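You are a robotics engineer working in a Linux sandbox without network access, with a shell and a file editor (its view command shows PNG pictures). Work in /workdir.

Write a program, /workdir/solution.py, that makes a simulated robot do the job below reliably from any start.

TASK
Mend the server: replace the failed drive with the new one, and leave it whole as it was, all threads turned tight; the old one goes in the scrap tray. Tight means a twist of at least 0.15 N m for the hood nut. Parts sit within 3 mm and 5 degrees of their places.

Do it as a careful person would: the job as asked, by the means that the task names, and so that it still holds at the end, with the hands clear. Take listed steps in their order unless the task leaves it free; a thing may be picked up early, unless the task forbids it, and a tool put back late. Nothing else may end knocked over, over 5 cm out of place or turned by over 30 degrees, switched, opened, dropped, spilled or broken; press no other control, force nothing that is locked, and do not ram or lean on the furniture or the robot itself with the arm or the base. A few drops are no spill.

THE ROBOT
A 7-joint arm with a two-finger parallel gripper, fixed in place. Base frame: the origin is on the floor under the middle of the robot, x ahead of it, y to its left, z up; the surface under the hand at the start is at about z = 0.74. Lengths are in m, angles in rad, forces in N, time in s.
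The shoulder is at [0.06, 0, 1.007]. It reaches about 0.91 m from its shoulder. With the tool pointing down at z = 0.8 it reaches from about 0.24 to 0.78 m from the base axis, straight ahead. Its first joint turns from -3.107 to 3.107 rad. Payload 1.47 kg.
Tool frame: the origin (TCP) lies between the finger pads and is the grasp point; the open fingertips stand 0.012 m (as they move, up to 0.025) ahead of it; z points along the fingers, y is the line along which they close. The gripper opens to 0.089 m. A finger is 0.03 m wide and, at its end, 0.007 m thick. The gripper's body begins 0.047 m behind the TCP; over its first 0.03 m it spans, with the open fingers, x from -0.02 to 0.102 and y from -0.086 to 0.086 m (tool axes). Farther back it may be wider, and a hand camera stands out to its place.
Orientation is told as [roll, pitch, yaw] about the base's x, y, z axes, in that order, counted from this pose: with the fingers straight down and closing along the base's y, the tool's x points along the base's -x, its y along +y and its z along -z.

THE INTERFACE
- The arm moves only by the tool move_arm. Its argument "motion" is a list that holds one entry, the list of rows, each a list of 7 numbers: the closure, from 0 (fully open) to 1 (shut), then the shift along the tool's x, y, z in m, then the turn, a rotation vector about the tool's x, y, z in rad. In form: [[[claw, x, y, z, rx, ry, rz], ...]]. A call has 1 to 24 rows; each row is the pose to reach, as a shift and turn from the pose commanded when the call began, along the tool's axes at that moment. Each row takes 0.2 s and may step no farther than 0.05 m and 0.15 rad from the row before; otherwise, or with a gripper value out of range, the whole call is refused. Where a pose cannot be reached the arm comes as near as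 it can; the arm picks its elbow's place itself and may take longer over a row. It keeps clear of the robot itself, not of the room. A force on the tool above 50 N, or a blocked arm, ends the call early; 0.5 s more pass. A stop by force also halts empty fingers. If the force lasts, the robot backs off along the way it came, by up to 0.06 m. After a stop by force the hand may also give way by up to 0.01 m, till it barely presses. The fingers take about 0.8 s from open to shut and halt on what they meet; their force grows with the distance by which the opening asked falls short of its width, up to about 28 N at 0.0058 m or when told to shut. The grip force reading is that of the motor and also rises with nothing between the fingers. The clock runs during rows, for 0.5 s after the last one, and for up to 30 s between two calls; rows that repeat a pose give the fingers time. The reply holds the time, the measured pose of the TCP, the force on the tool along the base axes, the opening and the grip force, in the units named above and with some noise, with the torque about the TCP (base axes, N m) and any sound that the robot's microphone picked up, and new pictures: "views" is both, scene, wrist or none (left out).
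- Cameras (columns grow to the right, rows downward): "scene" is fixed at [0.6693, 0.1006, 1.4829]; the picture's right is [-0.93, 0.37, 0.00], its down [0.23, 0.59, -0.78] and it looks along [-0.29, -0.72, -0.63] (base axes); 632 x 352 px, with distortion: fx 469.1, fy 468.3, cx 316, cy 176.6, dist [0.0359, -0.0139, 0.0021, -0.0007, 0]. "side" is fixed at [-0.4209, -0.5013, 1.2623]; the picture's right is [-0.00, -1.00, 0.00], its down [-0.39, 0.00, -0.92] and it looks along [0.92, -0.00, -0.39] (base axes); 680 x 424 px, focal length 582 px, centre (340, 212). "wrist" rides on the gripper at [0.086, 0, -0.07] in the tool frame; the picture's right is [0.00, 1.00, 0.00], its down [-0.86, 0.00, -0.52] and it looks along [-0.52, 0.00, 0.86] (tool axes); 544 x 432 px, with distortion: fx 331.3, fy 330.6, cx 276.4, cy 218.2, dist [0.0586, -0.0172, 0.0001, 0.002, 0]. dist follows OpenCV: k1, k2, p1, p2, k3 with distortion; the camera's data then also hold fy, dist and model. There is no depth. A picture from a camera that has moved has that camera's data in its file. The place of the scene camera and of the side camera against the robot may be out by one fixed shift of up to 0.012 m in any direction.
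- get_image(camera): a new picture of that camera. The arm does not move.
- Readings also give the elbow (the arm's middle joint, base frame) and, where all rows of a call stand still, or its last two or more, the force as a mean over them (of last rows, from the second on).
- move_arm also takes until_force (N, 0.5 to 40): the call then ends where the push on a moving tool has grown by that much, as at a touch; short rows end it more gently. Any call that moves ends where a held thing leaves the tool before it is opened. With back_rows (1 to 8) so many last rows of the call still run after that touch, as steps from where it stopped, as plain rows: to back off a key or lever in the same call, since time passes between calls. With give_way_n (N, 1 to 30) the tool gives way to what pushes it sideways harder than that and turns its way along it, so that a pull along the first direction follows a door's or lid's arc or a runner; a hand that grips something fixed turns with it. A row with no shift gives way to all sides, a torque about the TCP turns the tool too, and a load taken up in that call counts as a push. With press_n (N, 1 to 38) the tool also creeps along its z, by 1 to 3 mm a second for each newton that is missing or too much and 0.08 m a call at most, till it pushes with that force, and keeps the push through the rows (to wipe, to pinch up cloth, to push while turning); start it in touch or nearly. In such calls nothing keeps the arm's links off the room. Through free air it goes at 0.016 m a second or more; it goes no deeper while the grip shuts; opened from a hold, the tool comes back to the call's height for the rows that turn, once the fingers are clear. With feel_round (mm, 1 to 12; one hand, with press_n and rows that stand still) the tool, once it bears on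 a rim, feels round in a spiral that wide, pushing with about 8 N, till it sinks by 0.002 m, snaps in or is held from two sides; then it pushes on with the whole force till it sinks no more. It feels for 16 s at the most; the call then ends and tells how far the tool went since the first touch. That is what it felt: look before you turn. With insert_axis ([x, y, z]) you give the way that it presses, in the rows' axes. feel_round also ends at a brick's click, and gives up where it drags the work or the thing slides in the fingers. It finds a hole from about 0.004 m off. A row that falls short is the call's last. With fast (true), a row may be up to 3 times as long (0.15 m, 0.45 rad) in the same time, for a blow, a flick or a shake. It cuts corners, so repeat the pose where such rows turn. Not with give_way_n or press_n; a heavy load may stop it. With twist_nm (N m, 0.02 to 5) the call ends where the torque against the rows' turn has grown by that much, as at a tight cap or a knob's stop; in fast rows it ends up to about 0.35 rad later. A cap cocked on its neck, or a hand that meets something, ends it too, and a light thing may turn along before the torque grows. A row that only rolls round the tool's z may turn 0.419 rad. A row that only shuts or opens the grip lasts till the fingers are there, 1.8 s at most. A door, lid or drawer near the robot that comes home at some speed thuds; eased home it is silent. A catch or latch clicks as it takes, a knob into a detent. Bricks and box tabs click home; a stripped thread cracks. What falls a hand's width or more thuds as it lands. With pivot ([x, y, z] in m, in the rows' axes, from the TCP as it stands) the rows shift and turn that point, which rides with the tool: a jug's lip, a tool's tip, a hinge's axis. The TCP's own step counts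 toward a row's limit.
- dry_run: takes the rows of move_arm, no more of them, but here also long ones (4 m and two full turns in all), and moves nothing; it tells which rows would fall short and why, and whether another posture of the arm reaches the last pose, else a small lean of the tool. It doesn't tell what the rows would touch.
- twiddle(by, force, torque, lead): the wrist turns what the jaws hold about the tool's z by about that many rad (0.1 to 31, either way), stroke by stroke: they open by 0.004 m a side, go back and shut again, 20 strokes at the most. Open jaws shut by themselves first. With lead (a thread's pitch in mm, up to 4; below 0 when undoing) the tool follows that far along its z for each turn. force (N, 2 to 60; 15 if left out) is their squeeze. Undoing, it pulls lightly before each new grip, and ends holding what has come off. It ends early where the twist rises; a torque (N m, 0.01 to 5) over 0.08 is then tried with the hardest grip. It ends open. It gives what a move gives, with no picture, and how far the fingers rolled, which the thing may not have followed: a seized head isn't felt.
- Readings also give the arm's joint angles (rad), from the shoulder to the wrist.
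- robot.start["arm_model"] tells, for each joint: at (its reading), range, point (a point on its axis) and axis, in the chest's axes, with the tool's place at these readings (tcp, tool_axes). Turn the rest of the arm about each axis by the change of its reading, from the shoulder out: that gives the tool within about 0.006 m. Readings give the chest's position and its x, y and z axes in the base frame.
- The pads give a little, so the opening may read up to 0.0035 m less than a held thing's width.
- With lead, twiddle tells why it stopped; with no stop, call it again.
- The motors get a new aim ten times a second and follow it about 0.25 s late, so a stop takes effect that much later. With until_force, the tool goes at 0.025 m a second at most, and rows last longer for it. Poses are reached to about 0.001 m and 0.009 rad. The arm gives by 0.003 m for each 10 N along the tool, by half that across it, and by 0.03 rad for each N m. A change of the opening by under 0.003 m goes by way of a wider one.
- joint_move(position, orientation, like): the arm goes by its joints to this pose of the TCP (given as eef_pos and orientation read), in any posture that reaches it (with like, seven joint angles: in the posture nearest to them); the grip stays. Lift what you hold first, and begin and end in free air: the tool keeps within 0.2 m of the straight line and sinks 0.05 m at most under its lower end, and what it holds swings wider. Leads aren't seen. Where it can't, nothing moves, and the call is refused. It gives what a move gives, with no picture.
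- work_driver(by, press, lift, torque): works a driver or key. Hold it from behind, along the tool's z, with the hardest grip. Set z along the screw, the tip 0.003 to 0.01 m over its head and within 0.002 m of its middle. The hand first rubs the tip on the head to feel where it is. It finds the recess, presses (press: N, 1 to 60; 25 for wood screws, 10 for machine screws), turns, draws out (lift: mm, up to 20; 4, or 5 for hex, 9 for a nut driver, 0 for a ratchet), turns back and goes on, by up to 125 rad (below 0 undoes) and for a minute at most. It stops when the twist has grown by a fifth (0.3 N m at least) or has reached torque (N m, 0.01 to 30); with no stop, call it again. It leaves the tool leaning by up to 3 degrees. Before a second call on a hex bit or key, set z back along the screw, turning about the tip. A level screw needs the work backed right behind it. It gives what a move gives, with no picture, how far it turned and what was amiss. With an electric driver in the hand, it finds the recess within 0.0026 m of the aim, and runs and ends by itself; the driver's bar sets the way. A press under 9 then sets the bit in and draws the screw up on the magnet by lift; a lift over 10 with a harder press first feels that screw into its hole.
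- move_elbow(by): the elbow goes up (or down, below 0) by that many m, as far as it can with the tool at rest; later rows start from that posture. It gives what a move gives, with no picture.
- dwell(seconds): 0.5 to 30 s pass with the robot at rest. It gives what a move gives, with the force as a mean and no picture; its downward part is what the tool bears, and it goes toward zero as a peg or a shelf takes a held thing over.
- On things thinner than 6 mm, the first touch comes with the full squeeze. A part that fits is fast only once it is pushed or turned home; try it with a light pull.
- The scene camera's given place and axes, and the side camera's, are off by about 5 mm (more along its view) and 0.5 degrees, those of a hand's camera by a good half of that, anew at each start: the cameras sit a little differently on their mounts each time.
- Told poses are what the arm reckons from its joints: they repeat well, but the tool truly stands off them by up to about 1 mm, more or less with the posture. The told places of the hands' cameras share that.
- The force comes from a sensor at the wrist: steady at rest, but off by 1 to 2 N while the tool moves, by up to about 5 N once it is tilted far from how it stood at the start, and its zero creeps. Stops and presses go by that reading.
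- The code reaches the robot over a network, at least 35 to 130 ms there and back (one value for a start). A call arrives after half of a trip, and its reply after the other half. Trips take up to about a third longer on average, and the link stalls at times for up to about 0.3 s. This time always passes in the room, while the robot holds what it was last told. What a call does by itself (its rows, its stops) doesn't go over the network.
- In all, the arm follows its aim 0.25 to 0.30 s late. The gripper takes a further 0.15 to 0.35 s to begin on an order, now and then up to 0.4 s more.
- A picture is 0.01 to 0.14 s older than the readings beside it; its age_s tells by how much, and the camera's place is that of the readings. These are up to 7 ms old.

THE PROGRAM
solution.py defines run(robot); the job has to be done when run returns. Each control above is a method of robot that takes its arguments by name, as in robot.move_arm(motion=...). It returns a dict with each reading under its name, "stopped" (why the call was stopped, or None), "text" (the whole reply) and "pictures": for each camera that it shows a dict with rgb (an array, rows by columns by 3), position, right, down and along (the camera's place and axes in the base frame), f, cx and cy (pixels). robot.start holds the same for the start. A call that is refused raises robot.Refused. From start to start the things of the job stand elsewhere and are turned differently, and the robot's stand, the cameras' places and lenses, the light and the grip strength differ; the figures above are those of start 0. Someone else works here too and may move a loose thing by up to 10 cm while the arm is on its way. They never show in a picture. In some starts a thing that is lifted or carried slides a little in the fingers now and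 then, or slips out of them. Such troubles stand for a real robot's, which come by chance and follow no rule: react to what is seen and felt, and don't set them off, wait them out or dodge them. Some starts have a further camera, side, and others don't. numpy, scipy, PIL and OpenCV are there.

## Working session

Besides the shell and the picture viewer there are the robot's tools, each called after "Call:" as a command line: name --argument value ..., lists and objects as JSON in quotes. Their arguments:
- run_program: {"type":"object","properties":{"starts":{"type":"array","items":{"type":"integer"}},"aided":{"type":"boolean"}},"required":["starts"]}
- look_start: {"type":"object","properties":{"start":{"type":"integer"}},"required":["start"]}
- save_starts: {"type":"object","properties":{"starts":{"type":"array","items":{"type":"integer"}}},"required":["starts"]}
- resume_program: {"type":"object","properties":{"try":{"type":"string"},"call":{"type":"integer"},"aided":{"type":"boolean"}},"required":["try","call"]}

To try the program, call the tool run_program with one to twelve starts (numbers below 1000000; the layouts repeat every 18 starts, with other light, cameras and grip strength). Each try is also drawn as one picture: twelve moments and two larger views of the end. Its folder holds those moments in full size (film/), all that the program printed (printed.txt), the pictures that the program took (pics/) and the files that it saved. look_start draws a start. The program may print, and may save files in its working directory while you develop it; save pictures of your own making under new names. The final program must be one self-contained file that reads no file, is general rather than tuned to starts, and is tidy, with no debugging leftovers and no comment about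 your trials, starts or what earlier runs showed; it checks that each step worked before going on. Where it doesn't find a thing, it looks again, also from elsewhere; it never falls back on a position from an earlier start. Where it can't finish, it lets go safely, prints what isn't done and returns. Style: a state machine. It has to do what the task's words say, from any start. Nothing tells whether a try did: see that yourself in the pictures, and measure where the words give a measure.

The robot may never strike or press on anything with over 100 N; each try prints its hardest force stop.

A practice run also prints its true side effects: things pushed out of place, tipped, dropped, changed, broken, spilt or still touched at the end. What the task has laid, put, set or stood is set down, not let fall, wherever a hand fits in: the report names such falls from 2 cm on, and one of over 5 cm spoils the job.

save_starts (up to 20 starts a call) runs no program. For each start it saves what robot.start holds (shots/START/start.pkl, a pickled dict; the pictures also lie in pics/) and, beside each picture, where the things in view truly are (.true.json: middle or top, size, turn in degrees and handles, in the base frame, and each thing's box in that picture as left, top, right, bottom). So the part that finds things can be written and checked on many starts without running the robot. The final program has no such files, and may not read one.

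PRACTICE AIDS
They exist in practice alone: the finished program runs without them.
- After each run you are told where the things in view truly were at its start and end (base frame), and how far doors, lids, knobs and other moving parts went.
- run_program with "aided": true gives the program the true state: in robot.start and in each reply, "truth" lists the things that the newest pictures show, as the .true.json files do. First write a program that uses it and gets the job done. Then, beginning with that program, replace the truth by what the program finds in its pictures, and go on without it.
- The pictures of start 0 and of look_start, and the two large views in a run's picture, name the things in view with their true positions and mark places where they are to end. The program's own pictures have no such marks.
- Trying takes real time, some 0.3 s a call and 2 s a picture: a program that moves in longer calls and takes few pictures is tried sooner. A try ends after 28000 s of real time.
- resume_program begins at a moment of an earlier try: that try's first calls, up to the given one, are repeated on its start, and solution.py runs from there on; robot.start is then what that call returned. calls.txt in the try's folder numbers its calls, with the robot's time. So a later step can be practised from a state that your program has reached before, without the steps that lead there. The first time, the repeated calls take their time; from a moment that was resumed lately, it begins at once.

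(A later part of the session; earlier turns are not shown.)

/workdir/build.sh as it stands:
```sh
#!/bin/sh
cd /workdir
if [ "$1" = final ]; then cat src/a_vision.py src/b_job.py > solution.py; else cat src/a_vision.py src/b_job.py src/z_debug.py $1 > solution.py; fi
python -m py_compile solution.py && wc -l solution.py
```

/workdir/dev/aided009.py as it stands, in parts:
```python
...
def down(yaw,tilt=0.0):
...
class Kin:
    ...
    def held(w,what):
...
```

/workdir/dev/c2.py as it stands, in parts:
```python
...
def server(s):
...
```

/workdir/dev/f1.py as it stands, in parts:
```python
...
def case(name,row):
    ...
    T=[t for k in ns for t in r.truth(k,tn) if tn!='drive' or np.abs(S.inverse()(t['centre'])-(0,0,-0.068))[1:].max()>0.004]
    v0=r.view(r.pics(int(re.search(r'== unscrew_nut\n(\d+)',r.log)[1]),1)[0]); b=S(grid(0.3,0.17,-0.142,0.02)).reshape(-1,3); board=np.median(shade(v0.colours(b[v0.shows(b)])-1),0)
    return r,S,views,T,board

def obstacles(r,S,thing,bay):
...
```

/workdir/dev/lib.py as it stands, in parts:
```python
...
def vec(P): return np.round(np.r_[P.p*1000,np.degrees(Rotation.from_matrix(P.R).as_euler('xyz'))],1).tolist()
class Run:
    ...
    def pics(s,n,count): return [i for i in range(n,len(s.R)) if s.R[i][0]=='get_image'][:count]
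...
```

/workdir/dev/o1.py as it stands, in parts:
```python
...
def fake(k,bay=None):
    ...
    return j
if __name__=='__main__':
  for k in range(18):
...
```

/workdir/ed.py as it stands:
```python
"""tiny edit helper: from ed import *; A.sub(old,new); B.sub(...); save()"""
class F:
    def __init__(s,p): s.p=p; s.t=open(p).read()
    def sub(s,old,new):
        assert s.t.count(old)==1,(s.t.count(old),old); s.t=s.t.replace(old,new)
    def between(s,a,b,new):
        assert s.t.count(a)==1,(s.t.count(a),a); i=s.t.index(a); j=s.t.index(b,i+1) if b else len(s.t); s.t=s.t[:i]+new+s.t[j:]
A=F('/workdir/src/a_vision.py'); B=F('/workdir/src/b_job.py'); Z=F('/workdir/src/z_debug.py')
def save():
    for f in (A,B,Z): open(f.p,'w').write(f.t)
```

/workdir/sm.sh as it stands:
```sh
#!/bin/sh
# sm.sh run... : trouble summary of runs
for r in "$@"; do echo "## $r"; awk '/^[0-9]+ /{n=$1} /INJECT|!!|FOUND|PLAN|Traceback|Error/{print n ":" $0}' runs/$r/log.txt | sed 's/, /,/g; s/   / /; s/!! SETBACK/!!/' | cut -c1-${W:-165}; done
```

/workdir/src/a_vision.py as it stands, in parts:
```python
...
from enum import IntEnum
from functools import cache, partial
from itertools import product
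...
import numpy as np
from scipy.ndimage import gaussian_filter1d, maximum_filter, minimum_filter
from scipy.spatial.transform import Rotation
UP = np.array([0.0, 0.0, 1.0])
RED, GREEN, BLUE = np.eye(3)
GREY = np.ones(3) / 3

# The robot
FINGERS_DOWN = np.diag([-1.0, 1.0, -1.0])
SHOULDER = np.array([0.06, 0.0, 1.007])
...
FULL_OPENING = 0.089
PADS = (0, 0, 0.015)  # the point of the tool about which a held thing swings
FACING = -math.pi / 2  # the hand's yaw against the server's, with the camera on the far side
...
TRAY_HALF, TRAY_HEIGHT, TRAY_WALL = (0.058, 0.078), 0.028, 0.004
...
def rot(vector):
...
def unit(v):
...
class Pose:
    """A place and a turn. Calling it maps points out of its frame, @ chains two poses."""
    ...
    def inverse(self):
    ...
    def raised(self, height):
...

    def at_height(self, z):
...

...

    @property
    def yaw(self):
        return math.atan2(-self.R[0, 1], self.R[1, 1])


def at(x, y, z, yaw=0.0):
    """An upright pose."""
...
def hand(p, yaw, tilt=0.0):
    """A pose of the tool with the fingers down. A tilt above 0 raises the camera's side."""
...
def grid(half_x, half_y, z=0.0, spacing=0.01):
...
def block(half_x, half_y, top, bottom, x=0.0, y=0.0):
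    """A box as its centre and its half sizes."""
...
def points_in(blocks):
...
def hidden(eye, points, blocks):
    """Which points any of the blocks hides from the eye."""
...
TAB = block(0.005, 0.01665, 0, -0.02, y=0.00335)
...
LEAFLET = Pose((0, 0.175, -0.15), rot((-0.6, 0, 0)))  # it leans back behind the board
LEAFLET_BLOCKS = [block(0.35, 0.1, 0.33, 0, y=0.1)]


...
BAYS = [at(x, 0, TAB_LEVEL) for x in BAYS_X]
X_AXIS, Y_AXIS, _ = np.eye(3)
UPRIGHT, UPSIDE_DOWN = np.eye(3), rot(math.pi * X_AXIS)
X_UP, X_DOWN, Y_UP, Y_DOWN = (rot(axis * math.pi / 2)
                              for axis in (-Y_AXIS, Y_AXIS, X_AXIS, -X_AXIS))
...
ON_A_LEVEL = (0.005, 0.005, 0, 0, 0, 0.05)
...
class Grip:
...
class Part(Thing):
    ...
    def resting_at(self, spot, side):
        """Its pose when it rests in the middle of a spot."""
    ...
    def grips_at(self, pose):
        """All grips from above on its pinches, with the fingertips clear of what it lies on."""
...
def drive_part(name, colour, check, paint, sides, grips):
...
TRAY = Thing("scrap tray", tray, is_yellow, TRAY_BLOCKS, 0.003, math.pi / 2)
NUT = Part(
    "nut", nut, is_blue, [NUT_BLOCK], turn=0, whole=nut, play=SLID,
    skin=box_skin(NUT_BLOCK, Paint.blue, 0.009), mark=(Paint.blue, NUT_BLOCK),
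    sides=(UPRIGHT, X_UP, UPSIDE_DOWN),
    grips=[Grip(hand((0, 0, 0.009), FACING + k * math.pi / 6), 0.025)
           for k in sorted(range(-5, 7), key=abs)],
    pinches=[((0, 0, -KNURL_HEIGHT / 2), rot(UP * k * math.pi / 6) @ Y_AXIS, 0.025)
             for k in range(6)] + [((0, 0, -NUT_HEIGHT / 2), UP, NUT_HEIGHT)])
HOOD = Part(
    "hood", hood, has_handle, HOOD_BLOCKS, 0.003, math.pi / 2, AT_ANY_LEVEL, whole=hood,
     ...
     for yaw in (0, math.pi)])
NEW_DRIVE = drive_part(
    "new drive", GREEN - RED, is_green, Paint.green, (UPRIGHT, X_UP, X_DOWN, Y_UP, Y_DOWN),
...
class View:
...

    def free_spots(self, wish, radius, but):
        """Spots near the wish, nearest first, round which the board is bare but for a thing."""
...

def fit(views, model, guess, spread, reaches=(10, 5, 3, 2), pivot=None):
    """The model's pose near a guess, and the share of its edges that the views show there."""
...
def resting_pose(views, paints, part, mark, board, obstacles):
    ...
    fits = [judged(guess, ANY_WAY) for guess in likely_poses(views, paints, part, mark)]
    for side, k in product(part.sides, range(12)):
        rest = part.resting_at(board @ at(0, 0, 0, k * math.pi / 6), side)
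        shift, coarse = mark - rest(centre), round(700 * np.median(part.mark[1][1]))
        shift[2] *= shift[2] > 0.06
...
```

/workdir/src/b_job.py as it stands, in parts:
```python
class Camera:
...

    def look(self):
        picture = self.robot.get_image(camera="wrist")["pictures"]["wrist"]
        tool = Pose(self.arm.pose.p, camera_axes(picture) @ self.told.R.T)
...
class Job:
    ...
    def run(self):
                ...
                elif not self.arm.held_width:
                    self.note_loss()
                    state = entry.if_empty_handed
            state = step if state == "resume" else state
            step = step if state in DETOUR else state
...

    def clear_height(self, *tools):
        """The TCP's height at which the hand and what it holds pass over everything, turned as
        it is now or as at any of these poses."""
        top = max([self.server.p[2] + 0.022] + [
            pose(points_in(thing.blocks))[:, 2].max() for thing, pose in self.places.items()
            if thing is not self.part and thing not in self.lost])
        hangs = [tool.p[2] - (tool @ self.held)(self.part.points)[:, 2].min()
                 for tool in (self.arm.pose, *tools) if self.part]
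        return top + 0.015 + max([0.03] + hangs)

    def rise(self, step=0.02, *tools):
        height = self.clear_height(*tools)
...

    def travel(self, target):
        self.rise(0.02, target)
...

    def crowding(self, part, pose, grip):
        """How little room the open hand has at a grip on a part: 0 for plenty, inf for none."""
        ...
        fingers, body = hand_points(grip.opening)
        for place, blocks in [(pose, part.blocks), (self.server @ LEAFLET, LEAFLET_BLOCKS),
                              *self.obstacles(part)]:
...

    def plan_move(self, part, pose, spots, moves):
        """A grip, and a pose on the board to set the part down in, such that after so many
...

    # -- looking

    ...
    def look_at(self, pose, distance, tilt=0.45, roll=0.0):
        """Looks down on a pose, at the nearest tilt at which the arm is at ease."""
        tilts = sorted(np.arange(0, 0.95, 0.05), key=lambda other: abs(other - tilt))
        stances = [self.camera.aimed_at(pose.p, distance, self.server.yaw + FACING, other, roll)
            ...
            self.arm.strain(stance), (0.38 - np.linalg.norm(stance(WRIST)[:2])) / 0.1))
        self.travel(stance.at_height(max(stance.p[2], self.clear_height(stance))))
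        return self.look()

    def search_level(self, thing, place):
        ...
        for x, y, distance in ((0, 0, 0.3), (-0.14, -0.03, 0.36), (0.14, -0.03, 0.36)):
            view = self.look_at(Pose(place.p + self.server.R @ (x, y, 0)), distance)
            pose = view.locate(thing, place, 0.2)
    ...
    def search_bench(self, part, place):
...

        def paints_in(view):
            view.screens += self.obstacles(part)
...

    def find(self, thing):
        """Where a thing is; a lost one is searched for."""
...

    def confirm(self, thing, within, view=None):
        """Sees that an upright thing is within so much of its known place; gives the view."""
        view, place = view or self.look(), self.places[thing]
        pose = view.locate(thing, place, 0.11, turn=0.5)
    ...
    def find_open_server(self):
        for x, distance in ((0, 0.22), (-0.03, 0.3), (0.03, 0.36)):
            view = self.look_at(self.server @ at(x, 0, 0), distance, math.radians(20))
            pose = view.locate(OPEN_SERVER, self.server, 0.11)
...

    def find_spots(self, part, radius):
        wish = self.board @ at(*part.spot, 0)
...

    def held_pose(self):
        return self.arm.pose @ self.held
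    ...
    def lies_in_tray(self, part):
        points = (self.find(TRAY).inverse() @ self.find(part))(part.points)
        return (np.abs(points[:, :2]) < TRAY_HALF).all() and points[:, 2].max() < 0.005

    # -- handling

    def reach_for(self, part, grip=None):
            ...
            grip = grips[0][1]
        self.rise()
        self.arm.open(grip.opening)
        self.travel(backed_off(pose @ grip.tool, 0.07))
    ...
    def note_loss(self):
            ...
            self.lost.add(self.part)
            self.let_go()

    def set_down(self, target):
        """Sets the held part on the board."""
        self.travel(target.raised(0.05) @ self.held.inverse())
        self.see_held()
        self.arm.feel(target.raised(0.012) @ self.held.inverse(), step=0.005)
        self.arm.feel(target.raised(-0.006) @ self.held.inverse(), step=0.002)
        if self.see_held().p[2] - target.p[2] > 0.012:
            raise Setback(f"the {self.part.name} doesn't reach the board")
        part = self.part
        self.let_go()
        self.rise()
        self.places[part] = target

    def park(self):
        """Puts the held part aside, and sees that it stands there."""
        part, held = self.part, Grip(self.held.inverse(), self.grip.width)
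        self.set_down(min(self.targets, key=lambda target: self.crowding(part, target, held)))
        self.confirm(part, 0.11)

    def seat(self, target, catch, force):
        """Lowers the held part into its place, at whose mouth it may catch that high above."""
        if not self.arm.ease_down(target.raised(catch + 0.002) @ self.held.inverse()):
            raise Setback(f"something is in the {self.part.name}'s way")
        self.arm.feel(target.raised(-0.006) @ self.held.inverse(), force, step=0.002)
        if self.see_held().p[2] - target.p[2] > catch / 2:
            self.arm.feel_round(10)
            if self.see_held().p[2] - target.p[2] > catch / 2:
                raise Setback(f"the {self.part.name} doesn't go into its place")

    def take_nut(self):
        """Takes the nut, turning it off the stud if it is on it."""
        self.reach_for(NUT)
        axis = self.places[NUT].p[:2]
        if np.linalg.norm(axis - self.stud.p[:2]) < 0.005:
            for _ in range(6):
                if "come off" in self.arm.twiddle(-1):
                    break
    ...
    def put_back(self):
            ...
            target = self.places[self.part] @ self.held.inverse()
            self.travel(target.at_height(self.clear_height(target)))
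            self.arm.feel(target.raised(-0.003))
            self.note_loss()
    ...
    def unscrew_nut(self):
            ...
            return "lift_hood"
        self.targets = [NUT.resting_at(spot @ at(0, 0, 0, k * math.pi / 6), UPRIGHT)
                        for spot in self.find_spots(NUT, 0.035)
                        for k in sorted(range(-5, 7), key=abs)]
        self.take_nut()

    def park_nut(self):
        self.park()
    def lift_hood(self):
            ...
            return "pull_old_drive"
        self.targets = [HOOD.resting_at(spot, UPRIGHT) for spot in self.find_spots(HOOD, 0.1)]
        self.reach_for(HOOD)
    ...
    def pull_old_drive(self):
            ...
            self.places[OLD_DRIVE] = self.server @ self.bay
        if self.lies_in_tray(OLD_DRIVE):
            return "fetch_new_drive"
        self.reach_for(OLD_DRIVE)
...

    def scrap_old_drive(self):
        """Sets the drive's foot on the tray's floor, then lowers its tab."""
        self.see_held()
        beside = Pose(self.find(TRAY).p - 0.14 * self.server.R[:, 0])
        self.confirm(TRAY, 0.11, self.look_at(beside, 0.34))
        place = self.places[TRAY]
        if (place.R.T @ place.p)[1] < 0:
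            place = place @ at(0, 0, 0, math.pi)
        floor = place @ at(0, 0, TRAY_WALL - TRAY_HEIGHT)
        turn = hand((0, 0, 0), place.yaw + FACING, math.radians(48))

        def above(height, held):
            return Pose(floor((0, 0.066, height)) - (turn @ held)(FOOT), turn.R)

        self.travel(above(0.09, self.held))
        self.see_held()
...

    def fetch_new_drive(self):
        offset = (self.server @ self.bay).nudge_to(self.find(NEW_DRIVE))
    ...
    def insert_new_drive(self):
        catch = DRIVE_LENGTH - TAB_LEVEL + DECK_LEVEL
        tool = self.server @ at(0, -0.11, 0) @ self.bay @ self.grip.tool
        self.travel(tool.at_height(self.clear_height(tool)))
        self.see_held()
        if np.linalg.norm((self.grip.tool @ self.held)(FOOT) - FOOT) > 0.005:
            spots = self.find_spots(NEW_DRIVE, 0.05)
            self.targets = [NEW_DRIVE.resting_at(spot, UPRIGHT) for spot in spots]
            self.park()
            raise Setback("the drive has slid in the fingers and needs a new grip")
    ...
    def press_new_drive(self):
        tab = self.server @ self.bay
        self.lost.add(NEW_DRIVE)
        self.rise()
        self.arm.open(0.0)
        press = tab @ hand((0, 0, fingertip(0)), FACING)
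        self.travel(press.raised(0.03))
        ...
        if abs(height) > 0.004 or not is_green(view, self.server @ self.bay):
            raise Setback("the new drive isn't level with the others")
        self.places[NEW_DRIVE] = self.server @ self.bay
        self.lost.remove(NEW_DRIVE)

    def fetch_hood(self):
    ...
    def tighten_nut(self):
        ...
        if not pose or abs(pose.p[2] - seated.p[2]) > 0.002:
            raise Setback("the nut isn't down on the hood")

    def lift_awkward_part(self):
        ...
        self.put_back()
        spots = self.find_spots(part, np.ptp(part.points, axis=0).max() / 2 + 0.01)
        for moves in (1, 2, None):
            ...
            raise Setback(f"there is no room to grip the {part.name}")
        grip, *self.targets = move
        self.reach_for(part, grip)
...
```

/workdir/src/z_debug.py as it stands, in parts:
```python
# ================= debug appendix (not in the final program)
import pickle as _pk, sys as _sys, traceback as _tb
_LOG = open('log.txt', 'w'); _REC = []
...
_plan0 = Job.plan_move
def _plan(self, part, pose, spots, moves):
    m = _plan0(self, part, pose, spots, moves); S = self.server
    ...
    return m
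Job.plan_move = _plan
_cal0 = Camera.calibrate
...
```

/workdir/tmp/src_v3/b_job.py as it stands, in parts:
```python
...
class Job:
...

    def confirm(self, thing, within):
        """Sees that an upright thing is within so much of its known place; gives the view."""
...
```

```bash
cd /workdir; ./sm.sh 020_start3[6-9] 020_start4[0-3] 2>/dev/null; ./sm.sh $(cd runs; ls -d 020_*) | uniq | head -120
```

```text
## 020_start3[6-9]
138: INJECT ('hood','back') 0.263 [-126.2,-8.4,79.4,0.1,-0.1,0.1]
140:!! fit_hood the part isn't in the fingers
151: FOUND hood NONE 0.46 [-114,194,14] ('err',[111,-165,75],'true tilt',48)
159: FOUND hood NONE 0.20 [-36,286,-12] ('err',[121,-285,49],'true tilt',48)
167: FOUND hood 0.82 tilt 48 yaw 12 [-154,-1,-60] ('err',[1,1,1],'true tilt',48)
200: INJECT ('nut','back') 0.171 [150.4,-99.9,58.2,-0.0,0.0,-57.1]
202:!! fetch_nut the part isn't in the fingers
213: FOUND nut 0.90 tilt 0 yaw 0 [152,-103,-134] ('err',[0,0,0],'true tilt',0)
34: INJECT ('nut','out') 0.047 [73.2,-15.4,58.0,0.1,0.4,118.0]
36:!! park_nut the part isn't in the fingers
46: FOUND nut 0.87 tilt 0 yaw 179 [73,-14,9] ('err',[0,-1,0],'true tilt',0)
190: INJECT ('nut','back') 0.09 [150.3,-100.4,-33.2,-0.1,-0.0,31.4]
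192:!! fetch_nut the part isn't in the fingers
203: FOUND nut 0.84 tilt 0 yaw 59 [149,-102,-132] ('err',[0,-1,1],'true tilt',0)
60: INJECT ('hood','out') 0.379 [-220.0,-20.0,-17.8,-0.0,0.0,-0.0]
62:!! park_hood the part isn't in the fingers
73: FOUND hood 1.00 tilt 0 yaw 2 [-214,-18,-110] ('err',[0,0,2],'true tilt',0)
113: INJECT ('new drive','out') 0.15 [169.5,40.1,137.8,0.1,0.0,0.0]
115:!! fetch_new_drive the part isn't in the fingers
125: FOUND new drive 0.77 tilt 0 yaw 0 [169,40,-80] ('err',[0,-1,0],'true tilt',0)
166:!! fetch_hood the hood isn't where it should be
176: FOUND hood NONE 0.36 [-203,205,-38] ('err',[101,-78,74],'true tilt',0)
182: FOUND hood NONE 0.29 [-289,-326,-142] ('err',[-213,358,-30],'true tilt',0)
193: FOUND hood NONE 0.20 [-118,-286,92] ('err',[-306,210,204],'true tilt',0)
204: FOUND hood NONE 0.51 [-128,205,92] ('err',[48,-131,204],'true tilt',0)
211: FOUND hood NONE 0.25 [72,-365,-142] ('err',[-496,131,-30],'true tilt',0)
217: FOUND hood NONE 0.67 [289,-69,-116] ('err',[-441,-232,-4],'true tilt',0)
227: FOUND hood NONE 0.31 [197,-365,-90] ('err',[-584,43,22],'true tilt',0)
229:!! fetch_hood the hood isn't to be seen
239: FOUND hood NONE 0.37 [-203,205,-12] ('err',[101,-78,100],'true tilt',0)
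246: FOUND hood NONE 0.28 [-289,-326,-142] ('err',[-213,358,-30],'true tilt',0)
258: FOUND hood 1.00 tilt 0 yaw 2 [-187,79,-110] ('err',[0,0,2],'true tilt',0)
36: INJECT ('nut','out') 0.251 [150.0,-100.0,-41.0,0.0,0.0,-60.0]
38:!! park_nut the part isn't in the fingers
49: FOUND nut 0.81 tilt 0 yaw -119 [151,-97,-131] ('err',[0,1,2],'true tilt',0)
62: INJECT ('hood','out') 0.094 [-31.4,-2.6,79.1,0.0,0.1,0.2]
64:!! park_hood the part isn't in the fingers
74: FOUND hood 0.73 tilt 38 yaw 7 [-50,-30,-17] ('err',[0,2,0],'true tilt',38)
163:!! fetch_hood the hood isn't where it should be
173: FOUND hood 0.99 tilt 0 yaw 0 [-211,-99,-109] ('err',[-1,1,2],'true tilt',0)
## 020_start4[0-3]
36: INJECT ('nut','out') 0.151 [146.3,-95.8,58.0,-0.0,0.0,-51.7]
38:!! park_nut the part isn't in the fingers
49: FOUND nut 0.86 tilt 0 yaw -149 [142,-91,-133] ('err',[0,-1,0],'true tilt',0)
126:!! insert_new_drive the new drive has moved
126:!! fetch_new_drive the new drive lies awkwardly
130:!! lift_awkward_part there is no free place on the board
130:!! fetch_new_drive the new drive lies awkwardly
134:!! lift_awkward_part there is no free place on the board
134:!! fetch_new_drive the new drive lies awkwardly
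138:!! lift_awkward_part there is no free place on the board
138:!! fetch_new_drive the new drive lies awkwardly
142:!! lift_awkward_part there is no free place on the board
142:!! fetch_new_drive the new drive lies awkwardly
146:!! lift_awkward_part there is no free place on the board
146:!! fetch_new_drive the new drive lies awkwardly
150:!! lift_awkward_part there is no free place on the board
150:!! fetch_new_drive the new drive lies awkwardly
83: INJECT ('failed drive','out') 0.642 [290.3,-125.5,-23.2,-1.1,78.5,-91.2]
85:!! scrap_old_drive the part isn't in the fingers
96: FOUND failed drive 0.78 tilt 90 yaw -86 [277,-86,-130] ('err',[1,1,0],'true tilt',90)
96:!! pull_old_drive the failed drive lies awkwardly
98: PLAN 1 None
98: PLAN 2 None
98: PLAN None ('w',0.076,'pick','yaw -86 tilt -14','place','yaw 119 tilt -14',[29.0,-71.3,-133.5,-120.0,90.0,0.0])
119:!! set_part_right the failed drive doesn't reach the board
129:!! set_part_right the failed drive doesn't reach the board
132:!! set_part_right the arm was stopped on its way
133:!! set_part_right the part isn't in the fingers
144: FOUND failed drive 0.79 tilt 92 yaw 121 [67,-127,-129] ('err',[0,0,1],'true tilt',90)
144:!! pull_old_drive the failed drive lies awkwardly
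148:!! lift_awkward_part there is no free place on the board
148:!! pull_old_drive the failed drive lies awkwardly
152:!! lift_awkward_part there is no free place on the board
152:!! pull_old_drive the failed drive lies awkwardly
156:!! lift_awkward_part there is no free place on the board
156:!! pull_old_drive the failed drive lies awkwardly
160:!! lift_awkward_part there is no free place on the board
160:!! pull_old_drive the failed drive lies awkwardly
164:!! lift_awkward_part there is no free place on the board
164:!! pull_old_drive the failed drive lies awkwardly
59: INJECT ('hood','out') 0.324 [-220.0,-14.9,46.8,-0.0,0.0,-0.0]
61:!! park_hood the part isn't in the fingers
72: FOUND hood 0.96 tilt 0 yaw 0 [-219,-16,-109] ('err',[0,0,1],'true tilt',0)
141: INJECT ('hood','back') 0.077 [-219.3,-16.0,-18.8,-0.1,0.2,-0.7]
143:!! fetch_hood the part isn't in the fingers
154: FOUND hood 0.99 tilt 0 yaw 0 [-219,-17,-109] ('err',[0,-1,2],'true tilt',0)
82: INJECT ('failed drive','out') 0.244 [59.6,-50.9,158.7,-0.1,21.1,-37.3]
84:!! scrap_old_drive the part isn't in the fingers
102:!! pull_old_drive the failed drive isn't to be seen
119:!! pull_old_drive the failed drive isn't to be seen
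136:!! pull_old_drive the failed drive isn't to be seen
153:!! pull_old_drive the failed drive isn't to be seen
170:!! pull_old_drive the failed drive isn't to be seen
187:!! pull_old_drive the failed drive isn't to be seen
204:!! pull_old_drive the failed drive isn't to be seen
## 020_start36
138: INJECT ('hood','back') 0.263 [-126.2,-8.4,79.4,0.1,-0.1,0.1]
140:!! fit_hood the part isn't in the fingers
151: FOUND hood NONE 0.46 [-114,194,14] ('err',[111,-165,75],'true tilt',48)
159: FOUND hood NONE 0.20 [-36,286,-12] ('err',[121,-285,49],'true tilt',48)
167: FOUND hood 0.82 tilt 48 yaw 12 [-154,-1,-60] ('err',[1,1,1],'true tilt',48)
200: INJECT ('nut','back') 0.171 [150.4,-99.9,58.2,-0.0,0.0,-57.1]
202:!! fetch_nut the part isn't in the fingers
213: FOUND nut 0.90 tilt 0 yaw 0 [152,-103,-134] ('err',[0,0,0],'true tilt',0)
## 020_start37
34: INJECT ('nut','out') 0.047 [73.2,-15.4,58.0,0.1,0.4,118.0]
36:!! park_nut the part isn't in the fingers
46: FOUND nut 0.87 tilt 0 yaw 179 [73,-14,9] ('err',[0,-1,0],'true tilt',0)
190: INJECT ('nut','back') 0.09 [150.3,-100.4,-33.2,-0.1,-0.0,31.4]
192:!! fetch_nut the part isn't in the fingers
203: FOUND nut 0.84 tilt 0 yaw 59 [149,-102,-132] ('err',[0,-1,1],'true tilt',0)
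## 020_start38
60: INJECT ('hood','out') 0.379 [-220.0,-20.0,-17.8,-0.0,0.0,-0.0]
62:!! park_hood the part isn't in the fingers
73: FOUND hood 1.00 tilt 0 yaw 2 [-214,-18,-110] ('err',[0,0,2],'true tilt',0)
113: INJECT ('new drive','out') 0.15 [169.5,40.1,137.8,0.1,0.0,0.0]
115:!! fetch_new_drive the part isn't in the fingers
125: FOUND new drive 0.77 tilt 0 yaw 0 [169,40,-80] ('err',[0,-1,0],'true tilt',0)
166:!! fetch_hood the hood isn't where it should be
176: FOUND hood NONE 0.36 [-203,205,-38] ('err',[101,-78,74],'true tilt',0)
182: FOUND hood NONE 0.29 [-289,-326,-142] ('err',[-213,358,-30],'true tilt',0)
193: FOUND hood NONE 0.20 [-118,-286,92] ('err',[-306,210,204],'true tilt',0)
204: FOUND hood NONE 0.51 [-128,205,92] ('err',[48,-131,204],'true tilt',0)
211: FOUND hood NONE 0.25 [72,-365,-142] ('err',[-496,131,-30],'true tilt',0)
217: FOUND hood NONE 0.67 [289,-69,-116] ('err',[-441,-232,-4],'true tilt',0)
227: FOUND hood NONE 0.31 [197,-365,-90] ('err',[-584,43,22],'true tilt',0)
229:!! fetch_hood the hood isn't to be seen
239: FOUND hood NONE 0.37 [-203,205,-12] ('err',[101,-78,100],'true tilt',0)
246: FOUND hood NONE 0.28 [-289,-326,-142] ('err',[-213,358,-30],'true tilt',0)
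258: FOUND hood 1.00 tilt 0 yaw 2 [-187,79,-110] ('err',[0,0,2],'true tilt',0)
## 020_start39
36: INJECT ('nut','out') 0.251 [150.0,-100.0,-41.0,0.0,0.0,-60.0]
38:!! park_nut the part isn't in the fingers
49: FOUND nut 0.81 tilt 0 yaw -119 [151,-97,-131] ('err',[0,1,2],'true tilt',0)
62: INJECT ('hood','out') 0.094 [-31.4,-2.6,79.1,0.0,0.1,0.2]
64:!! park_hood the part isn't in the fingers
74: FOUND hood 0.73 tilt 38 yaw 7 [-50,-30,-17] ('err',[0,2,0],'true tilt',38)
163:!! fetch_hood the hood isn't where it should be
173: FOUND hood 0.99 tilt 0 yaw 0 [-211,-99,-109] ('err',[-1,1,2],'true tilt',0)
## 020_start40
36: INJECT ('nut','out') 0.151 [146.3,-95.8,58.0,-0.0,0.0,-51.7]
38:!! park_nut the part isn't in the fingers
49: FOUND nut 0.86 tilt 0 yaw -149 [142,-91,-133] ('err',[0,-1,0],'true tilt',0)
126:!! insert_new_drive the new drive has moved
126:!! fetch_new_drive the new drive lies awkwardly
130:!! lift_awkward_part there is no free place on the board
130:!! fetch_new_drive the new drive lies awkwardly
134:!! lift_awkward_part there is no free place on the board
134:!! fetch_new_drive the new drive lies awkwardly
138:!! lift_awkward_part there is no free place on the board
138:!! fetch_new_drive the new drive lies awkwardly
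142:!! lift_awkward_part there is no free place on the board
142:!! fetch_new_drive the new drive lies awkwardly
146:!! lift_awkward_part there is no free place on the board
146:!! fetch_new_drive the new drive lies awkwardly
150:!! lift_awkward_part there is no free place on the board
150:!! fetch_new_drive the new drive lies awkwardly
## 020_start41
83: INJECT ('failed drive','out') 0.642 [290.3,-125.5,-23.2,-1.1,78.5,-91.2]
85:!! scrap_old_drive the part isn't in the fingers
96: FOUND failed drive 0.78 tilt 90 yaw -86 [277,-86,-130] ('err',[1,1,0],'true tilt',90)
96:!! pull_old_drive the failed drive lies awkwardly
98: PLAN 1 None
98: PLAN 2 None
98: PLAN None ('w',0.076,'pick','yaw -86 tilt -14','place','yaw 119 tilt -14',[29.0,-71.3,-133.5,-120.0,90.0,0.0])
119:!! set_part_right the failed drive doesn't reach the board
129:!! set_part_right the failed drive doesn't reach the board
132:!! set_part_right the arm was stopped on its way
133:!! set_part_right the part isn't in the fingers
144: FOUND failed drive 0.79 tilt 92 yaw 121 [67,-127,-129] ('err',[0,0,1],'true tilt',90)
144:!! pull_old_drive the failed drive lies awkwardly
148:!! lift_awkward_part there is no free place on the board
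148:!! pull_old_drive the failed drive lies awkwardly
152:!! lift_awkward_part there is no free place on the board
152:!! pull_old_drive the failed drive lies awkwardly
156:!! lift_awkward_part there is no free place on the board
156:!! pull_old_drive the failed drive lies awkwardly
160:!! lift_awkward_part there is no free place on the board
160:!! pull_old_drive the failed drive lies awkwardly
164:!! lift_awkward_part there is no free place on the board
164:!! pull_old_drive the failed drive lies awkwardly
## 020_start42
59: INJECT ('hood','out') 0.324 [-220.0,-14.9,46.8,-0.0,0.0,-0.0]
61:!! park_hood the part isn't in the fingers
72: FOUND hood 0.96 tilt 0 yaw 0 [-219,-16,-109] ('err',[0,0,1],'true tilt',0)
141: INJECT ('hood','back') 0.077 [-219.3,-16.0,-18.8,-0.1,0.2,-0.7]
143:!! fetch_hood the part isn't in the fingers
154: FOUND hood 0.99 tilt 0 yaw 0 [-219,-17,-109] ('err',[0,-1,2],'true tilt',0)
## 020_start43
82: INJECT ('failed drive','out') 0.244 [59.6,-50.9,158.7,-0.1,21.1,-37.3]
84:!! scrap_old_drive the part isn't in the fingers
102:!! pull_old_drive the failed drive isn't to be seen
119:!! pull_old_drive the failed drive isn't to be seen
136:!! pull_old_drive the failed drive isn't to be seen
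153:!! pull_old_drive the failed drive isn't to be seen
170:!! pull_old_drive the failed drive isn't to be seen
187:!! pull_old_drive the failed drive isn't to be seen
204:!! pull_old_drive the failed drive isn't to be seen
```

```bash
cd /workdir; cp -r src tmp/src_v4; python - <<'E'
from ed import *
A.sub("from scipy.ndimage import gaussian_filter1d, maximum_filter, minimum_filter","from scipy.ndimage import distance_transform_edt, gaussian_filter1d, maximum_filter, minimum_filter")
A.between('''    def free_spots(self''','''def fit(views''','''    def free_places(self, part, side, wish, now):
        """Poses, best first, in which a part would rest on a side on bare board near a wish.

        Where the part is now counts as bare.
        """
        spots = grid(0.3, 0.2, 0, CELL)
        hues, shown = unit(cv2.blur(self.colours(wish(spots)), (3, 3))), self.shows(wish(spots))
        bare = np.linalg.norm(hues - np.median(hues[shown], 0), axis=-1) < 0.07
        bare |= maximum_filter(hidden(now.inverse()(self.camera.p),
                                      (now.inverse() @ wish)(spots), part.blocks), 7)
        room, found = CELL * distance_transform_edt(np.pad(bare & shown, 1))[1:-1, 1:-1], []
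        for yaw in YAWS:
            rest = part.resting_at(at(0, 0, 0, yaw), side)
            cells = np.round(rest(part.points)[:, 1::-1] / CELL).astype(int)
            cover = np.zeros(2 * np.abs(cells).max(0) + 1, np.uint8)
            cv2.fillConvexPoly(cover, cv2.convexHull((cells + np.abs(cells).max(0))[:, ::-1]
                                                     .astype(np.int32)), 1)
            margin = minimum_filter(room, footprint=cover, mode="constant")
            worth = np.minimum(margin, 0.04) - 0.1 * np.linalg.norm(spots, axis=-1)
            for _ in range(3):
                best = np.unravel_index(np.where(margin > 0.012, worth, -1).argmax(), worth.shape)
                if margin[best] > 0.012:
                    found.append((0.002 * abs(yaw) - worth[best], wish @ Pose(spots[best]) @ rest))
                    margin[np.linalg.norm(spots - spots[best], axis=-1) < 0.06] = 0
        return [pose for _, pose in sorted(found, key=first)]


''')
A.sub('''GREY = np.ones(3) / 3
''','''GREY = np.ones(3) / 3
YAWS = [k * math.pi / 6 for k in sorted(range(-5, 7), key=abs)]
CELL = 0.005
''')
A.sub('''    grips=[Grip(hand((0, 0, 0.009), FACING + k * math.pi / 6), 0.025)
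           for k in sorted(range(-5, 7), key=abs)],
''','''    grips=[Grip(hand((0, 0, 0.009), FACING + yaw), 0.025) for yaw in YAWS],
''')
A.sub('''    for side, k in product(part.sides, range(12)):
        rest = part.resting_at(board @ at(0, 0, 0, k * math.pi / 6), side)
''','''    for side, yaw in product(part.sides, YAWS):
        rest = part.resting_at(board @ at(0, 0, 0, yaw), side)
''')
A.sub('''LEAFLET_BLOCKS = [block(0.35, 0.1, 0.33, 0, y=0.1)]
''','''LEAFLET_BLOCK = block(0.35, 0.1, 0.33, 0, y=0.1)
OFF_THE_TABLE = block(0.7, 0.2, -0.15, -0.155, y=-0.44)
''')
A.sub('''NEW_DRIVE = drive_part(''','''OLD_DRIVE.grips += [grip for side in (X_UP, X_DOWN)
                    for grip in OLD_DRIVE.grips_at(Pose((0, 0, 0), side)) if grip.width == 0.04]
NEW_DRIVE = drive_part(''')
A.sub('''    @property
    def points(self):''','''    @cached_property
    def points(self):''')
A.sub("from functools import cache, partial","from functools import cache, cached_property, partial")

B.sub("(self.server @ LEAFLET, LEAFLET_BLOCKS)","(self.server @ LEAFLET, [LEAFLET_BLOCK])")
B.between('''    def clear_height(self''','''    def rise(self''','''    def clear_height(self, *tools):
        """The TCP's height at which the hand passes over everything, with what it holds turned
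        as it is now, as at any of these poses, or hanging free. A lost part may stand high."""
        tops = [self.server.p[2] + (0.13 if self.lost - {TRAY} else 0.022)]
        tops += [pose(points_in(thing.blocks))[:, 2].max() for thing, pose in self.places.items()
                 if thing is not self.part and thing not in self.lost]
        points = self.held(self.part.points) if self.part else np.zeros((1, 3))
        downs = [unit(points.mean(0) - PADS)] + [-tool.R[2] for tool in (self.arm.pose, *tools)]
        return max(tops) + 0.015 + max(0.03, (points @ np.transpose(downs)).max())

''')
B.between('''    def travel(self''','''    def crowding(self''','''    def fly_over(self, target):
        """Goes to a pose, or to above it if it is lower than the clear height."""
        self.rise(0.02, target)
        if abs(self.arm.joints[2]) > 0.7:
            self.arm.raise_elbow()
        if self.arm.go(target.at_height(max(target.p[2], self.clear_height(target)))):
            raise Setback("the arm was stopped on its way")

    def travel(self, target):
        self.fly_over(target)
        if self.arm.aim.p[2] > target.p[2] + 0.002 and self.arm.go(target, until_force=10):
            raise Setback("the arm was stopped on its way down")

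''')
B.between('''    def plan_move(self''','''    # -- looking''','''    def best_move(self, part, pose, targets):
        """The grip and the target for the least crowded move of a part, or None."""
        grips = self.roomy(part, pose, part.grips_at(pose))[:40]
        cost, *move = min(
            ((cost + k / len(targets) + self.crowding(part, target.raised(0.008), grip), grip, target)
             for (cost, grip), (k, target) in product(grips, enumerate(targets))),
            key=first, default=(math.inf,))
        return move if cost < math.inf else None

    def plan_move(self, part, pose, places):
        """A move of a part to one of the places after which it can be taken as the job needs;
        else the first of two such moves; else any move; else None."""
        goals = [place for side in places for place in side if self.roomy(part, place, part.grips)]
        direct = self.best_move(part, pose, goals)
        moves = [direct] if direct else [
            move for side, k in product(places, range(3))
            if (move := self.best_move(part, pose, side[k::3]))]
        return direct or next((move for move in moves if self.best_move(part, move[1], goals)),
                              moves[0] if moves else None)

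''')
B.between('''    def look(self):
        """Takes a picture, in which''','''        tilts = sorted(''','''    def look(self, thing=None):
        """Takes a picture, and notes what hides things in it: the held part and, if it is taken
        to find a thing, all the others."""
        view = self.camera.look()
        view.screens += [(self.held_pose(), self.part.blocks)] if self.part else []
        view.screens += self.obstacles(thing) if thing else []
        return view

    def look_at(self, pose, distance, thing=None, tilt=0.45, roll=0.0):
        """Looks down on a pose, at the nearest tilt at which the arm is at ease."""
''')
B.sub('''        self.travel(stance.at_height(max(stance.p[2], self.clear_height(stance))))
        return self.look()
''','''        self.fly_over(stance)
        return self.look(thing)
''')
B.sub("self.look_at(Pose(place.p + self.server.R @ (x, y, 0)), distance)","self.look_at(Pose(place.p + self.server.R @ (x, y, 0)), distance, thing)")
B.between('''        def paints_in(view):''','''    def find(self''','''        covers = [(self.server @ LEAFLET, LEAFLET_BLOCK), (self.server, OFF_THE_TABLE)]
        covers += [(pose, TAB + [[0], [0.004]]) for pose in self.good_drives if part is NEW_DRIVE]
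        lookouts, tried = [self.board @ pose for pose in LOOKOUTS], []
        self.arm.open(FULL_OPENING)
        for lookout in sorted(lookouts, key=lambda pose: distance(pose.p)):
            view = self.look_at(lookout, 0.36, part)
            seen = marks([view], [view.paints(self.board_shade, covers)], part, lookout, 0.2, (0, 0.001))
            for point in sorted(seen[:3], key=distance):
                if any(np.linalg.norm(point - other) < 0.04 for other in tried):
                    continue
                tried.append(point)
                views = [self.look_at(Pose(point), 0.34, part, tilt, roll)
                         for tilt, roll in ((0.3, -0.35), (0.75, 0), (0.3, 0.35))] + [view]
                paints = [view.paints(self.board_shade, covers) for view in views]
                for mark in marks(views, paints, part, Pose(point), 0.08, (-0.06, 0.2))[:1]:
                    pose = resting_pose(views, paints, part, mark, self.board, self.obstacles(part))
                    if pose:
                        return pose
        raise Setback(f"the {part.name} isn't to be seen")

''')
B.sub('''    def confirm(self, thing, within, view=None):''','''    def confirm(self, thing, within):''')
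B.sub("view, place = view or self.look(), self.places[thing]","view, place = self.look(thing), self.places[thing]")
B.sub("distance, math.radians(20))","distance, tilt=math.radians(20))")
B.between('''    def find_spots(self''','''    def held_pose''','''    def find_places(self, part, sides=(UPRIGHT,)):
        """For each of these sides, the places on the board where a part can be set down."""
        now, wish = self.find(part), self.board @ at(*part.spot, 0)
        for x in (0, 0.2, -0.2):
            view = self.look_at(wish @ at(x, 0, 0), 0.42, part)
            places = [view.free_places(part, side, wish @ at(x, 0, 0), now) for side in sides]
            if places[0]:
                return places
        raise Setback("there is no free place on the board")

    def place_in_tray(self):
        """How the held drive is best laid in the tray: flat, or with its tab a little raised."""
        floor = self.find(TRAY) @ at(0, 0, TRAY_WALL - TRAY_HEIGHT)
        away = math.copysign(math.pi / 2, -(floor.R.T @ floor.p)[1])
        places = [OLD_DRIVE.resting_at(floor @ at(0, 0, 0, yaw) @ at(-0.003, 0, 0),
                                       rot(Y_AXIS * math.radians(lean)) @ rot(UP * flip))
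                  for yaw, lean, flip in product((away, -away), (90, 78), (0, math.pi))]
        return self.easiest(places)

    def easiest(self, places):
        """The place for the held part that leaves the hand most room; earlier ones are better."""
        return places[np.argmin([self.crowding(self.part, place, self.grip) + k / len(places)
                                 for k, place in enumerate(places)])]

''')
B.between('''        points = (self.find(TRAY).inverse()''','''    # -- handling''','''        points = (self.find(TRAY).inverse() @ self.find(part))(part.points)
        return (np.abs(points[:, :2]) - TRAY_HALF).max() < 0.005 and points[:, 2].max() < 0.005

''')
B.between('''    def set_down(self''','''    def seat(self''','''    def set_down(self, target):
        """Sets the held part down. If it has swung further than the hand can make up for, its
        lowest point goes down first, and the rest is lowered about that."""
        def above(height):
            points = (turn @ self.held)(part.points)
            low = points[:, 2] < points[:, 2].min() + 0.002
            return Pose((target(part.points) - points)[low].mean(0), turn.R).raised(height)

        part = self.part
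        self.fly_over(target @ self.grip.tool)
        self.see_held()
        grip = Grip(self.held.inverse(), self.grip.width)
        if self.crowding(part, target.raised(0.008), grip) == math.inf:
            grip = self.grip
        turn = Pose((0, 0, 0), target.R @ grip.tool.R)
        self.travel(above(0.04))
        self.arm.feel(above(0.012), step=0.005)
        self.arm.feel(above(-0.004), step=0.002)
        swing = Rotation.from_matrix(target.R @ self.see_held().R.T).as_rotvec() @ turn.R[:, 1]
        steps = round(abs(swing) / 0.12)
        for _ in range(steps):
            self.held = Pose(PADS, rot(swing / steps * Y_AXIS)) @ Pose(PADS).inverse() @ self.held
            self.arm.feel(above(-0.002), step=0.003)
        if self.held_pose().p[2] - target.p[2] > 0.012:
            raise Setback(f"the {part.name} doesn't come down where it should")
        self.let_go()
        self.places[part] = target
        self.rise()

    def park(self):
        """Puts the held part aside, and sees that it stands there."""
        part = self.part
        self.set_down(self.easiest(self.targets))
        self.confirm(part, math.inf)

''')
B.sub('''            self.travel(target.at_height(self.clear_height(target)))
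            self.arm.feel(target.raised(-0.003))''','''            self.fly_over(target)
            self.arm.feel(target.raised(-0.003))''')
B.between('''        self.targets = [NUT.resting_at''','''        self.take_nut()

    def park_nut''','''        self.targets, = self.find_places(NUT)
''')
B.sub("self.targets = [HOOD.resting_at(spot, UPRIGHT) for spot in self.find_spots(HOOD, 0.1)]","self.targets, = self.find_places(HOOD)")
B.sub('''        if self.lies_in_tray(OLD_DRIVE):
            return''','''        if OLD_DRIVE in self.lost:
            self.lost.add(TRAY)
        if self.lies_in_tray(OLD_DRIVE):
            return''')
B.between('''    def scrap_old_drive(self''','''    def fetch_new_drive''','''    def scrap_old_drive(self):
        """The drive hides what is under it, so the tray is checked from beside it on the way."""
        tool = self.place_in_tray() @ self.grip.tool
        self.fly_over(Pose(tool.p + self.server.R @ (-0.17, 0.05, 0), tool.R))
        self.confirm(TRAY, math.inf)
        self.set_down(self.place_in_tray())
        flat = levelled(self.places[OLD_DRIVE])
        flat = flat.at_height(self.places[TRAY].p[2] + TRAY_WALL - TRAY_HEIGHT + 0.0085)
        view = self.look_at(Pose(self.places[TRAY].p), 0.34)
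        self.places[OLD_DRIVE], share = fit([view], OLD_DRIVE.whole, flat, ON_A_LEVEL, (20, 10, 5, 2))
        if share < 0.6 or not self.lies_in_tray(OLD_DRIVE):
            self.lost.add(OLD_DRIVE)
            raise Setback("the drive isn't seen to lie in the tray")

''')
B.sub('''        tool = self.server @ at(0, -0.11, 0) @ self.bay @ self.grip.tool
        self.travel(tool.at_height(self.clear_height(tool)))
''','''        self.fly_over(self.server @ at(0, -0.11, 0) @ self.bay @ self.grip.tool)
''')
B.sub('''            spots = self.find_spots(NEW_DRIVE, 0.05)
            self.targets = [NEW_DRIVE.resting_at(spot, UPRIGHT) for spot in spots]
''','''            self.targets, = self.find_places(NEW_DRIVE)
''')
B.sub('''        self.lost.add(NEW_DRIVE)
        self.rise()
''','''        self.rise()
''')
B.sub('''            raise Setback("the new drive isn't level with the others")
        self.places[NEW_DRIVE] = self.server @ self.bay
        self.lost.remove(NEW_DRIVE)
''','''            self.lost.add(NEW_DRIVE)
            raise Setback("the new drive isn't level with the others")
        self.places[NEW_DRIVE] = self.server @ self.bay
''')
B.sub('''        self.note_loss()
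        self.travel(self.stud.raised(0.07) @ NUT.grips[0].tool)
''','''        self.let_go()
        self.travel(self.stud.raised(0.07) @ NUT.grips[0].tool)
''')
B.sub('''            raise Setback("the nut isn't down on the hood")''','''            self.lost.add(NUT)
            raise Setback("the nut isn't down on the hood")''')
B.between('''        spots = self.find_spots(part, np.ptp''','''        grip, *self.targets = move''','''        move = self.plan_move(part, self.find(part), self.find_places(part, part.sides))
        if not move:
            self.lost.add(part)
            raise Setback(f"there is no room to grip the {part.name}")
''')
Z.between('''def _plan(self''','''Job.plan_move = _plan''','''def _plan(self, part, pose, places):
    import time; t0 = time.time(); m = _plan0(self, part, pose, places); S = self.server
    def tl(P): T = S.inverse() @ P @ m[0].tool; return 'yaw %d tilt %d' % (math.degrees(T.yaw), math.degrees(math.asin(-T.R[2, 0])))
    _log('   PLAN', [len(p) for p in places], m and ('w', m[0].width, 'pick', tl(pose), 'place', tl(m[1]), np.round(S.inverse()(m[1].p) * 1000).tolist(), _tilt(m[1]), 'goal' if self.roomy(part, m[1], part.grips) else 'mid'), '%.0fs' % (time.time() - t0))
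    return m
''')
Z.sub("import pickle as _pk,","import warnings as _w; _w.simplefilter('ignore')\nimport pickle as _pk,")
save()
E
./build.sh; cat > dev/o2.py <<'E'
exec(open('/workdir/dev/o1.py').read().split("if __name__")[0])
import warnings; warnings.simplefilter('ignore')
def tl(S,P,g): T=S.inverse()@P@g.tool; return '(%d,%d)'%(math.degrees(T.yaw),math.degrees(math.asin(-T.R[2,0])))
if __name__=='__main__':
  print(len(OLD_DRIVE.grips))
  for k in (0,1,2,6,11,16):
    j=fake(k,BAYS[2]); S=j.server; j.places[NUT]=NUT.resting_at(j.board@at(*NUT.spot,0),UPRIGHT); j.places[HOOD]=HOOD.resting_at(j.board@at(*HOOD.spot,0),UPRIGHT); j.part=OLD_DRIVE
    o=[k,'bay',[OLD_DRIVE.grips.index(g) if 0 else [i for i,x in enumerate(OLD_DRIVE.grips) if x is g][0] for c,g in j.roomy(OLD_DRIVE,S@j.bay,OLD_DRIVE.grips)[:3]]]
    for g in OLD_DRIVE.grips[:18]:
        j.grip=g; P=j.place_in_tray(); o+=['%.1f'%j.crowding(OLD_DRIVE,P,g)+tl(S,P,g)]
    print(*o)
  r=Run('020s41'); S=r.server
  for n,part in ((int(re.search(r'== unscrew_nut\n(?:\d+ move.*\n)*(\d+) PIC',r.log)[1]),NUT),(int(re.search(r'== lift_hood\n(?:\d+ move.*\n)*(\d+) PIC',r.log)[1]),HOOD),(146,OLD_DRIVE)):
    n=r.pics(n,1)[0]; v=r.view(n); j=fake(41%18,BAYS[2]); j.server=S; v.screens+=j.obstacles(part)
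    for side in part.sides[:3]:
        t0=time.time(); L=v.free_places(part,side,j.board@at(*part.spot,0),j.places.get(part,S)); print(part.name,len(L),'%.1fs'%(time.time()-t0),[np.round(vec(S.inverse()@P))[[0,1,5]].astype(int).tolist() for P in L[:3]+L[-1:]])
E
python dev/o2.py
```

```text
1680 solution.py
66
0 bay [0, 1, 55] 0.0(-81,-48) 0.0(-81,-48) inf(-81,0) inf(-81,14) inf(-81,-15) inf(-81,29) 0.1(98,18) inf(-81,44) inf(-81,55) inf(-81,62) inf(98,0) inf(98,15) inf(98,-14) 0.0(-81,-18) inf(98,-29) 0.0(-81,-33) 0.0(-81,-43) 0.0(-81,-50)
1 bay [0, 1, 55] 0.0(-90,-48) 0.0(-90,-48) inf(-90,0) inf(-90,14) inf(-90,-15) inf(-90,29) 0.2(89,18) inf(-90,44) inf(-90,54) inf(-90,61) inf(89,0) inf(89,15) inf(89,-14) 0.0(-90,-18) inf(89,-29) 0.0(-90,-33) 0.0(-90,-43) 0.0(-90,-49)
2 bay [0, 1, 55] 0.0(-90,-48) 0.0(-90,-48) inf(-90,0) inf(-90,14) inf(-90,-15) inf(-90,29) 0.0(89,18) inf(-90,44) inf(-90,54) inf(-90,61) inf(89,0) inf(89,15) inf(89,-14) 0.0(-90,-18) inf(89,-29) 0.0(-90,-33) 0.0(-90,-43) 0.0(-90,-49)
6 bay [0, 1, 55] 0.0(-90,-48) 0.0(-90,-48) inf(-90,0) inf(-90,14) inf(-90,-15) inf(-90,29) 0.4(89,18) inf(-90,44) inf(-90,54) inf(-90,61) inf(89,0) inf(89,15) inf(89,-14) 0.0(-90,-18) inf(89,-29) 0.0(-90,-33) 0.0(-90,-43) 0.0(-90,-49)
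11 bay [0, 1, 55] 0.0(-90,-48) 0.0(-90,-48) inf(-90,0) inf(-90,14) inf(-90,-15) inf(-90,29) 0.5(89,18) inf(-90,44) inf(-90,54) inf(-90,61) inf(89,0) inf(89,15) inf(89,-14) 0.0(-90,-18) inf(89,-29) 0.0(-90,-33) 0.0(-90,-43) 0.0(-90,-49)
16 bay [0, 1, 55] 0.2(-90,-48) 0.2(-90,-48) inf(-90,0) inf(-90,14) inf(-90,-15) inf(-90,29) 0.1(89,18) inf(-90,44) inf(-90,54) inf(-90,61) inf(89,0) inf(89,15) inf(89,-14) 0.0(-90,-18) inf(89,-29) 0.0(-90,-33) 0.1(-90,-43) 0.2(-90,-49)
nut 36 0.1s [[150, -100, 0], [150, -100, -30], [150, -100, 30], [55, -105, 180]]
nut 36 0.1s [[141, -100, 0], [142, -96, 0], [142, -104, 0], [64, -105, 0]]
nut 36 0.1s [[150, -100, 0], [150, -100, -30], [150, -100, 30], [55, -105, 180]]
hood 36 0.2s [[-220, -20, 0], [-215, -15, 60], [-220, 0, 30], [-180, 30, 120]]
hood 36 0.1s [[-220, -30, 0], [-225, -29, -30], [-215, -29, 30], [-334, 15, -60]]
hood 36 0.1s [[-220, -10, 0], [-215, -1, -30], [-225, -1, 30], [-334, 15, 120]]
failed drive 0 0.1s []
failed drive 0 0.1s []
failed drive 36 0.1s [[150, -40, -90], [150, -40, 90], [120, -10, 0], [-90, -150, 120]]
```

```bash
cd /workdir; python - <<'E'
from ed import *
A.sub('''OLD_DRIVE.grips += [grip for side in (X_UP, X_DOWN)
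                    for grip in OLD_DRIVE.grips_at(Pose((0, 0, 0), side)) if grip.width == 0.04]
''','''OLD_DRIVE.grips += [grip for side in (X_UP, X_DOWN)
                    for grip in OLD_DRIVE.grips_at(Pose((0, 0, 0), side))
                    if grip.width == 0.04 and grip.tool.R[2, 2] < -0.45]
''')
save()
E
cat > dev/o3.py <<'E'
exec(open('/workdir/dev/o2.py').read().split("if __name__")[0])
def tilt(P): return round(math.degrees(math.acos(np.clip(P.R[2,2],-1,1))))
for name,k in (('020s41',5),('020s38',2)):
  r=Run(name); S=r.server; v0=int(re.search(r'== unscrew_nut\n(?:\d+ move.*\n)*(\d+) PIC',r.log)[1]); v1=int(re.search(r'== lift_hood\n(?:\d+ move.*\n)*(\d+) PIC',r.log)[1])
  for part,xy,side,yaw in eval(sys.argv[1]):
    j=fake(k,BAYS[2]); j.server=S; j.places[HOOD]=HOOD.resting_at(j.board@at(*HOOD.spot,0),UPRIGHT)
    v=r.view(v1 if part is HOOD else v0); v.screens+=j.obstacles(part); P=part.resting_at(j.board@at(*xy,0,math.radians(yaw)),side); t0=time.time()
    places=[v.free_places(part,s,j.board@at(*part.spot,0),P) for s in part.sides]; o=[name,part.name,xy,tilt(P),yaw,[len(p) for p in places]]
    for _ in range(4):
        if j.roomy(part,P,part.grips): o+=['OK']; break
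        m=j.plan_move(part,P,places)
        if not m: o+=['NONE']; break
        o+=['w%d'%(m[0].width*1000),tl(S,P,m[0]),'->',tl(S,m[1],m[0]),'t%d |'%tilt(m[1])]; P=m[1]
    print(*o,'%.0fs'%(time.time()-t0))
E
python dev/o3.py "[(NEW_DRIVE,(0.13,-0.12),X_UP,0),(NEW_DRIVE,(0.0,-0.11),X_DOWN,170),(NEW_DRIVE,(0.12,-0.1),X_DOWN,60),(NEW_DRIVE,(0.12,-0.1),Y_UP,80),(NEW_DRIVE,(0.06,-0.107),UPRIGHT,0),(OLD_DRIVE,(0.0,-0.11),X_UP,10),(OLD_DRIVE,(0.12,-0.12),X_UP,90),(OLD_DRIVE,(0.12,-0.12),X_UP,-90),(OLD_DRIVE,(0.12,-0.1),Y_UP,80),(NUT,(0.15,-0.1),X_UP,20),(NUT,(0.15,-0.1),UPSIDE_DOWN,20),(NUT,(0.0,-0.07),X_UP,20),(NUT,(0.0,-0.07),UPRIGHT,20),(HOOD,(-0.22,0),UPSIDE_DOWN,10),(HOOD,(-0.22,0),Y_UP,10)]"
```

```text
Traceback (most recent call last):
  File "/workdir/dev/o3.py", line 1, in <module>
    exec(open('/workdir/dev/o2.py').read().split("if __name__")[0])
    ~~~~^^^^^^^^^^^^^^^^^^^^^^^^^^^^^^^^^^^^^^^^^^^^^^^^^^^^^^^^^^^
  File "<string>", line 1
    exec(open('/workdir/dev/o1.py').read().split("
                                                 ^
SyntaxError: unterminated string literal (detected at line 1)
```

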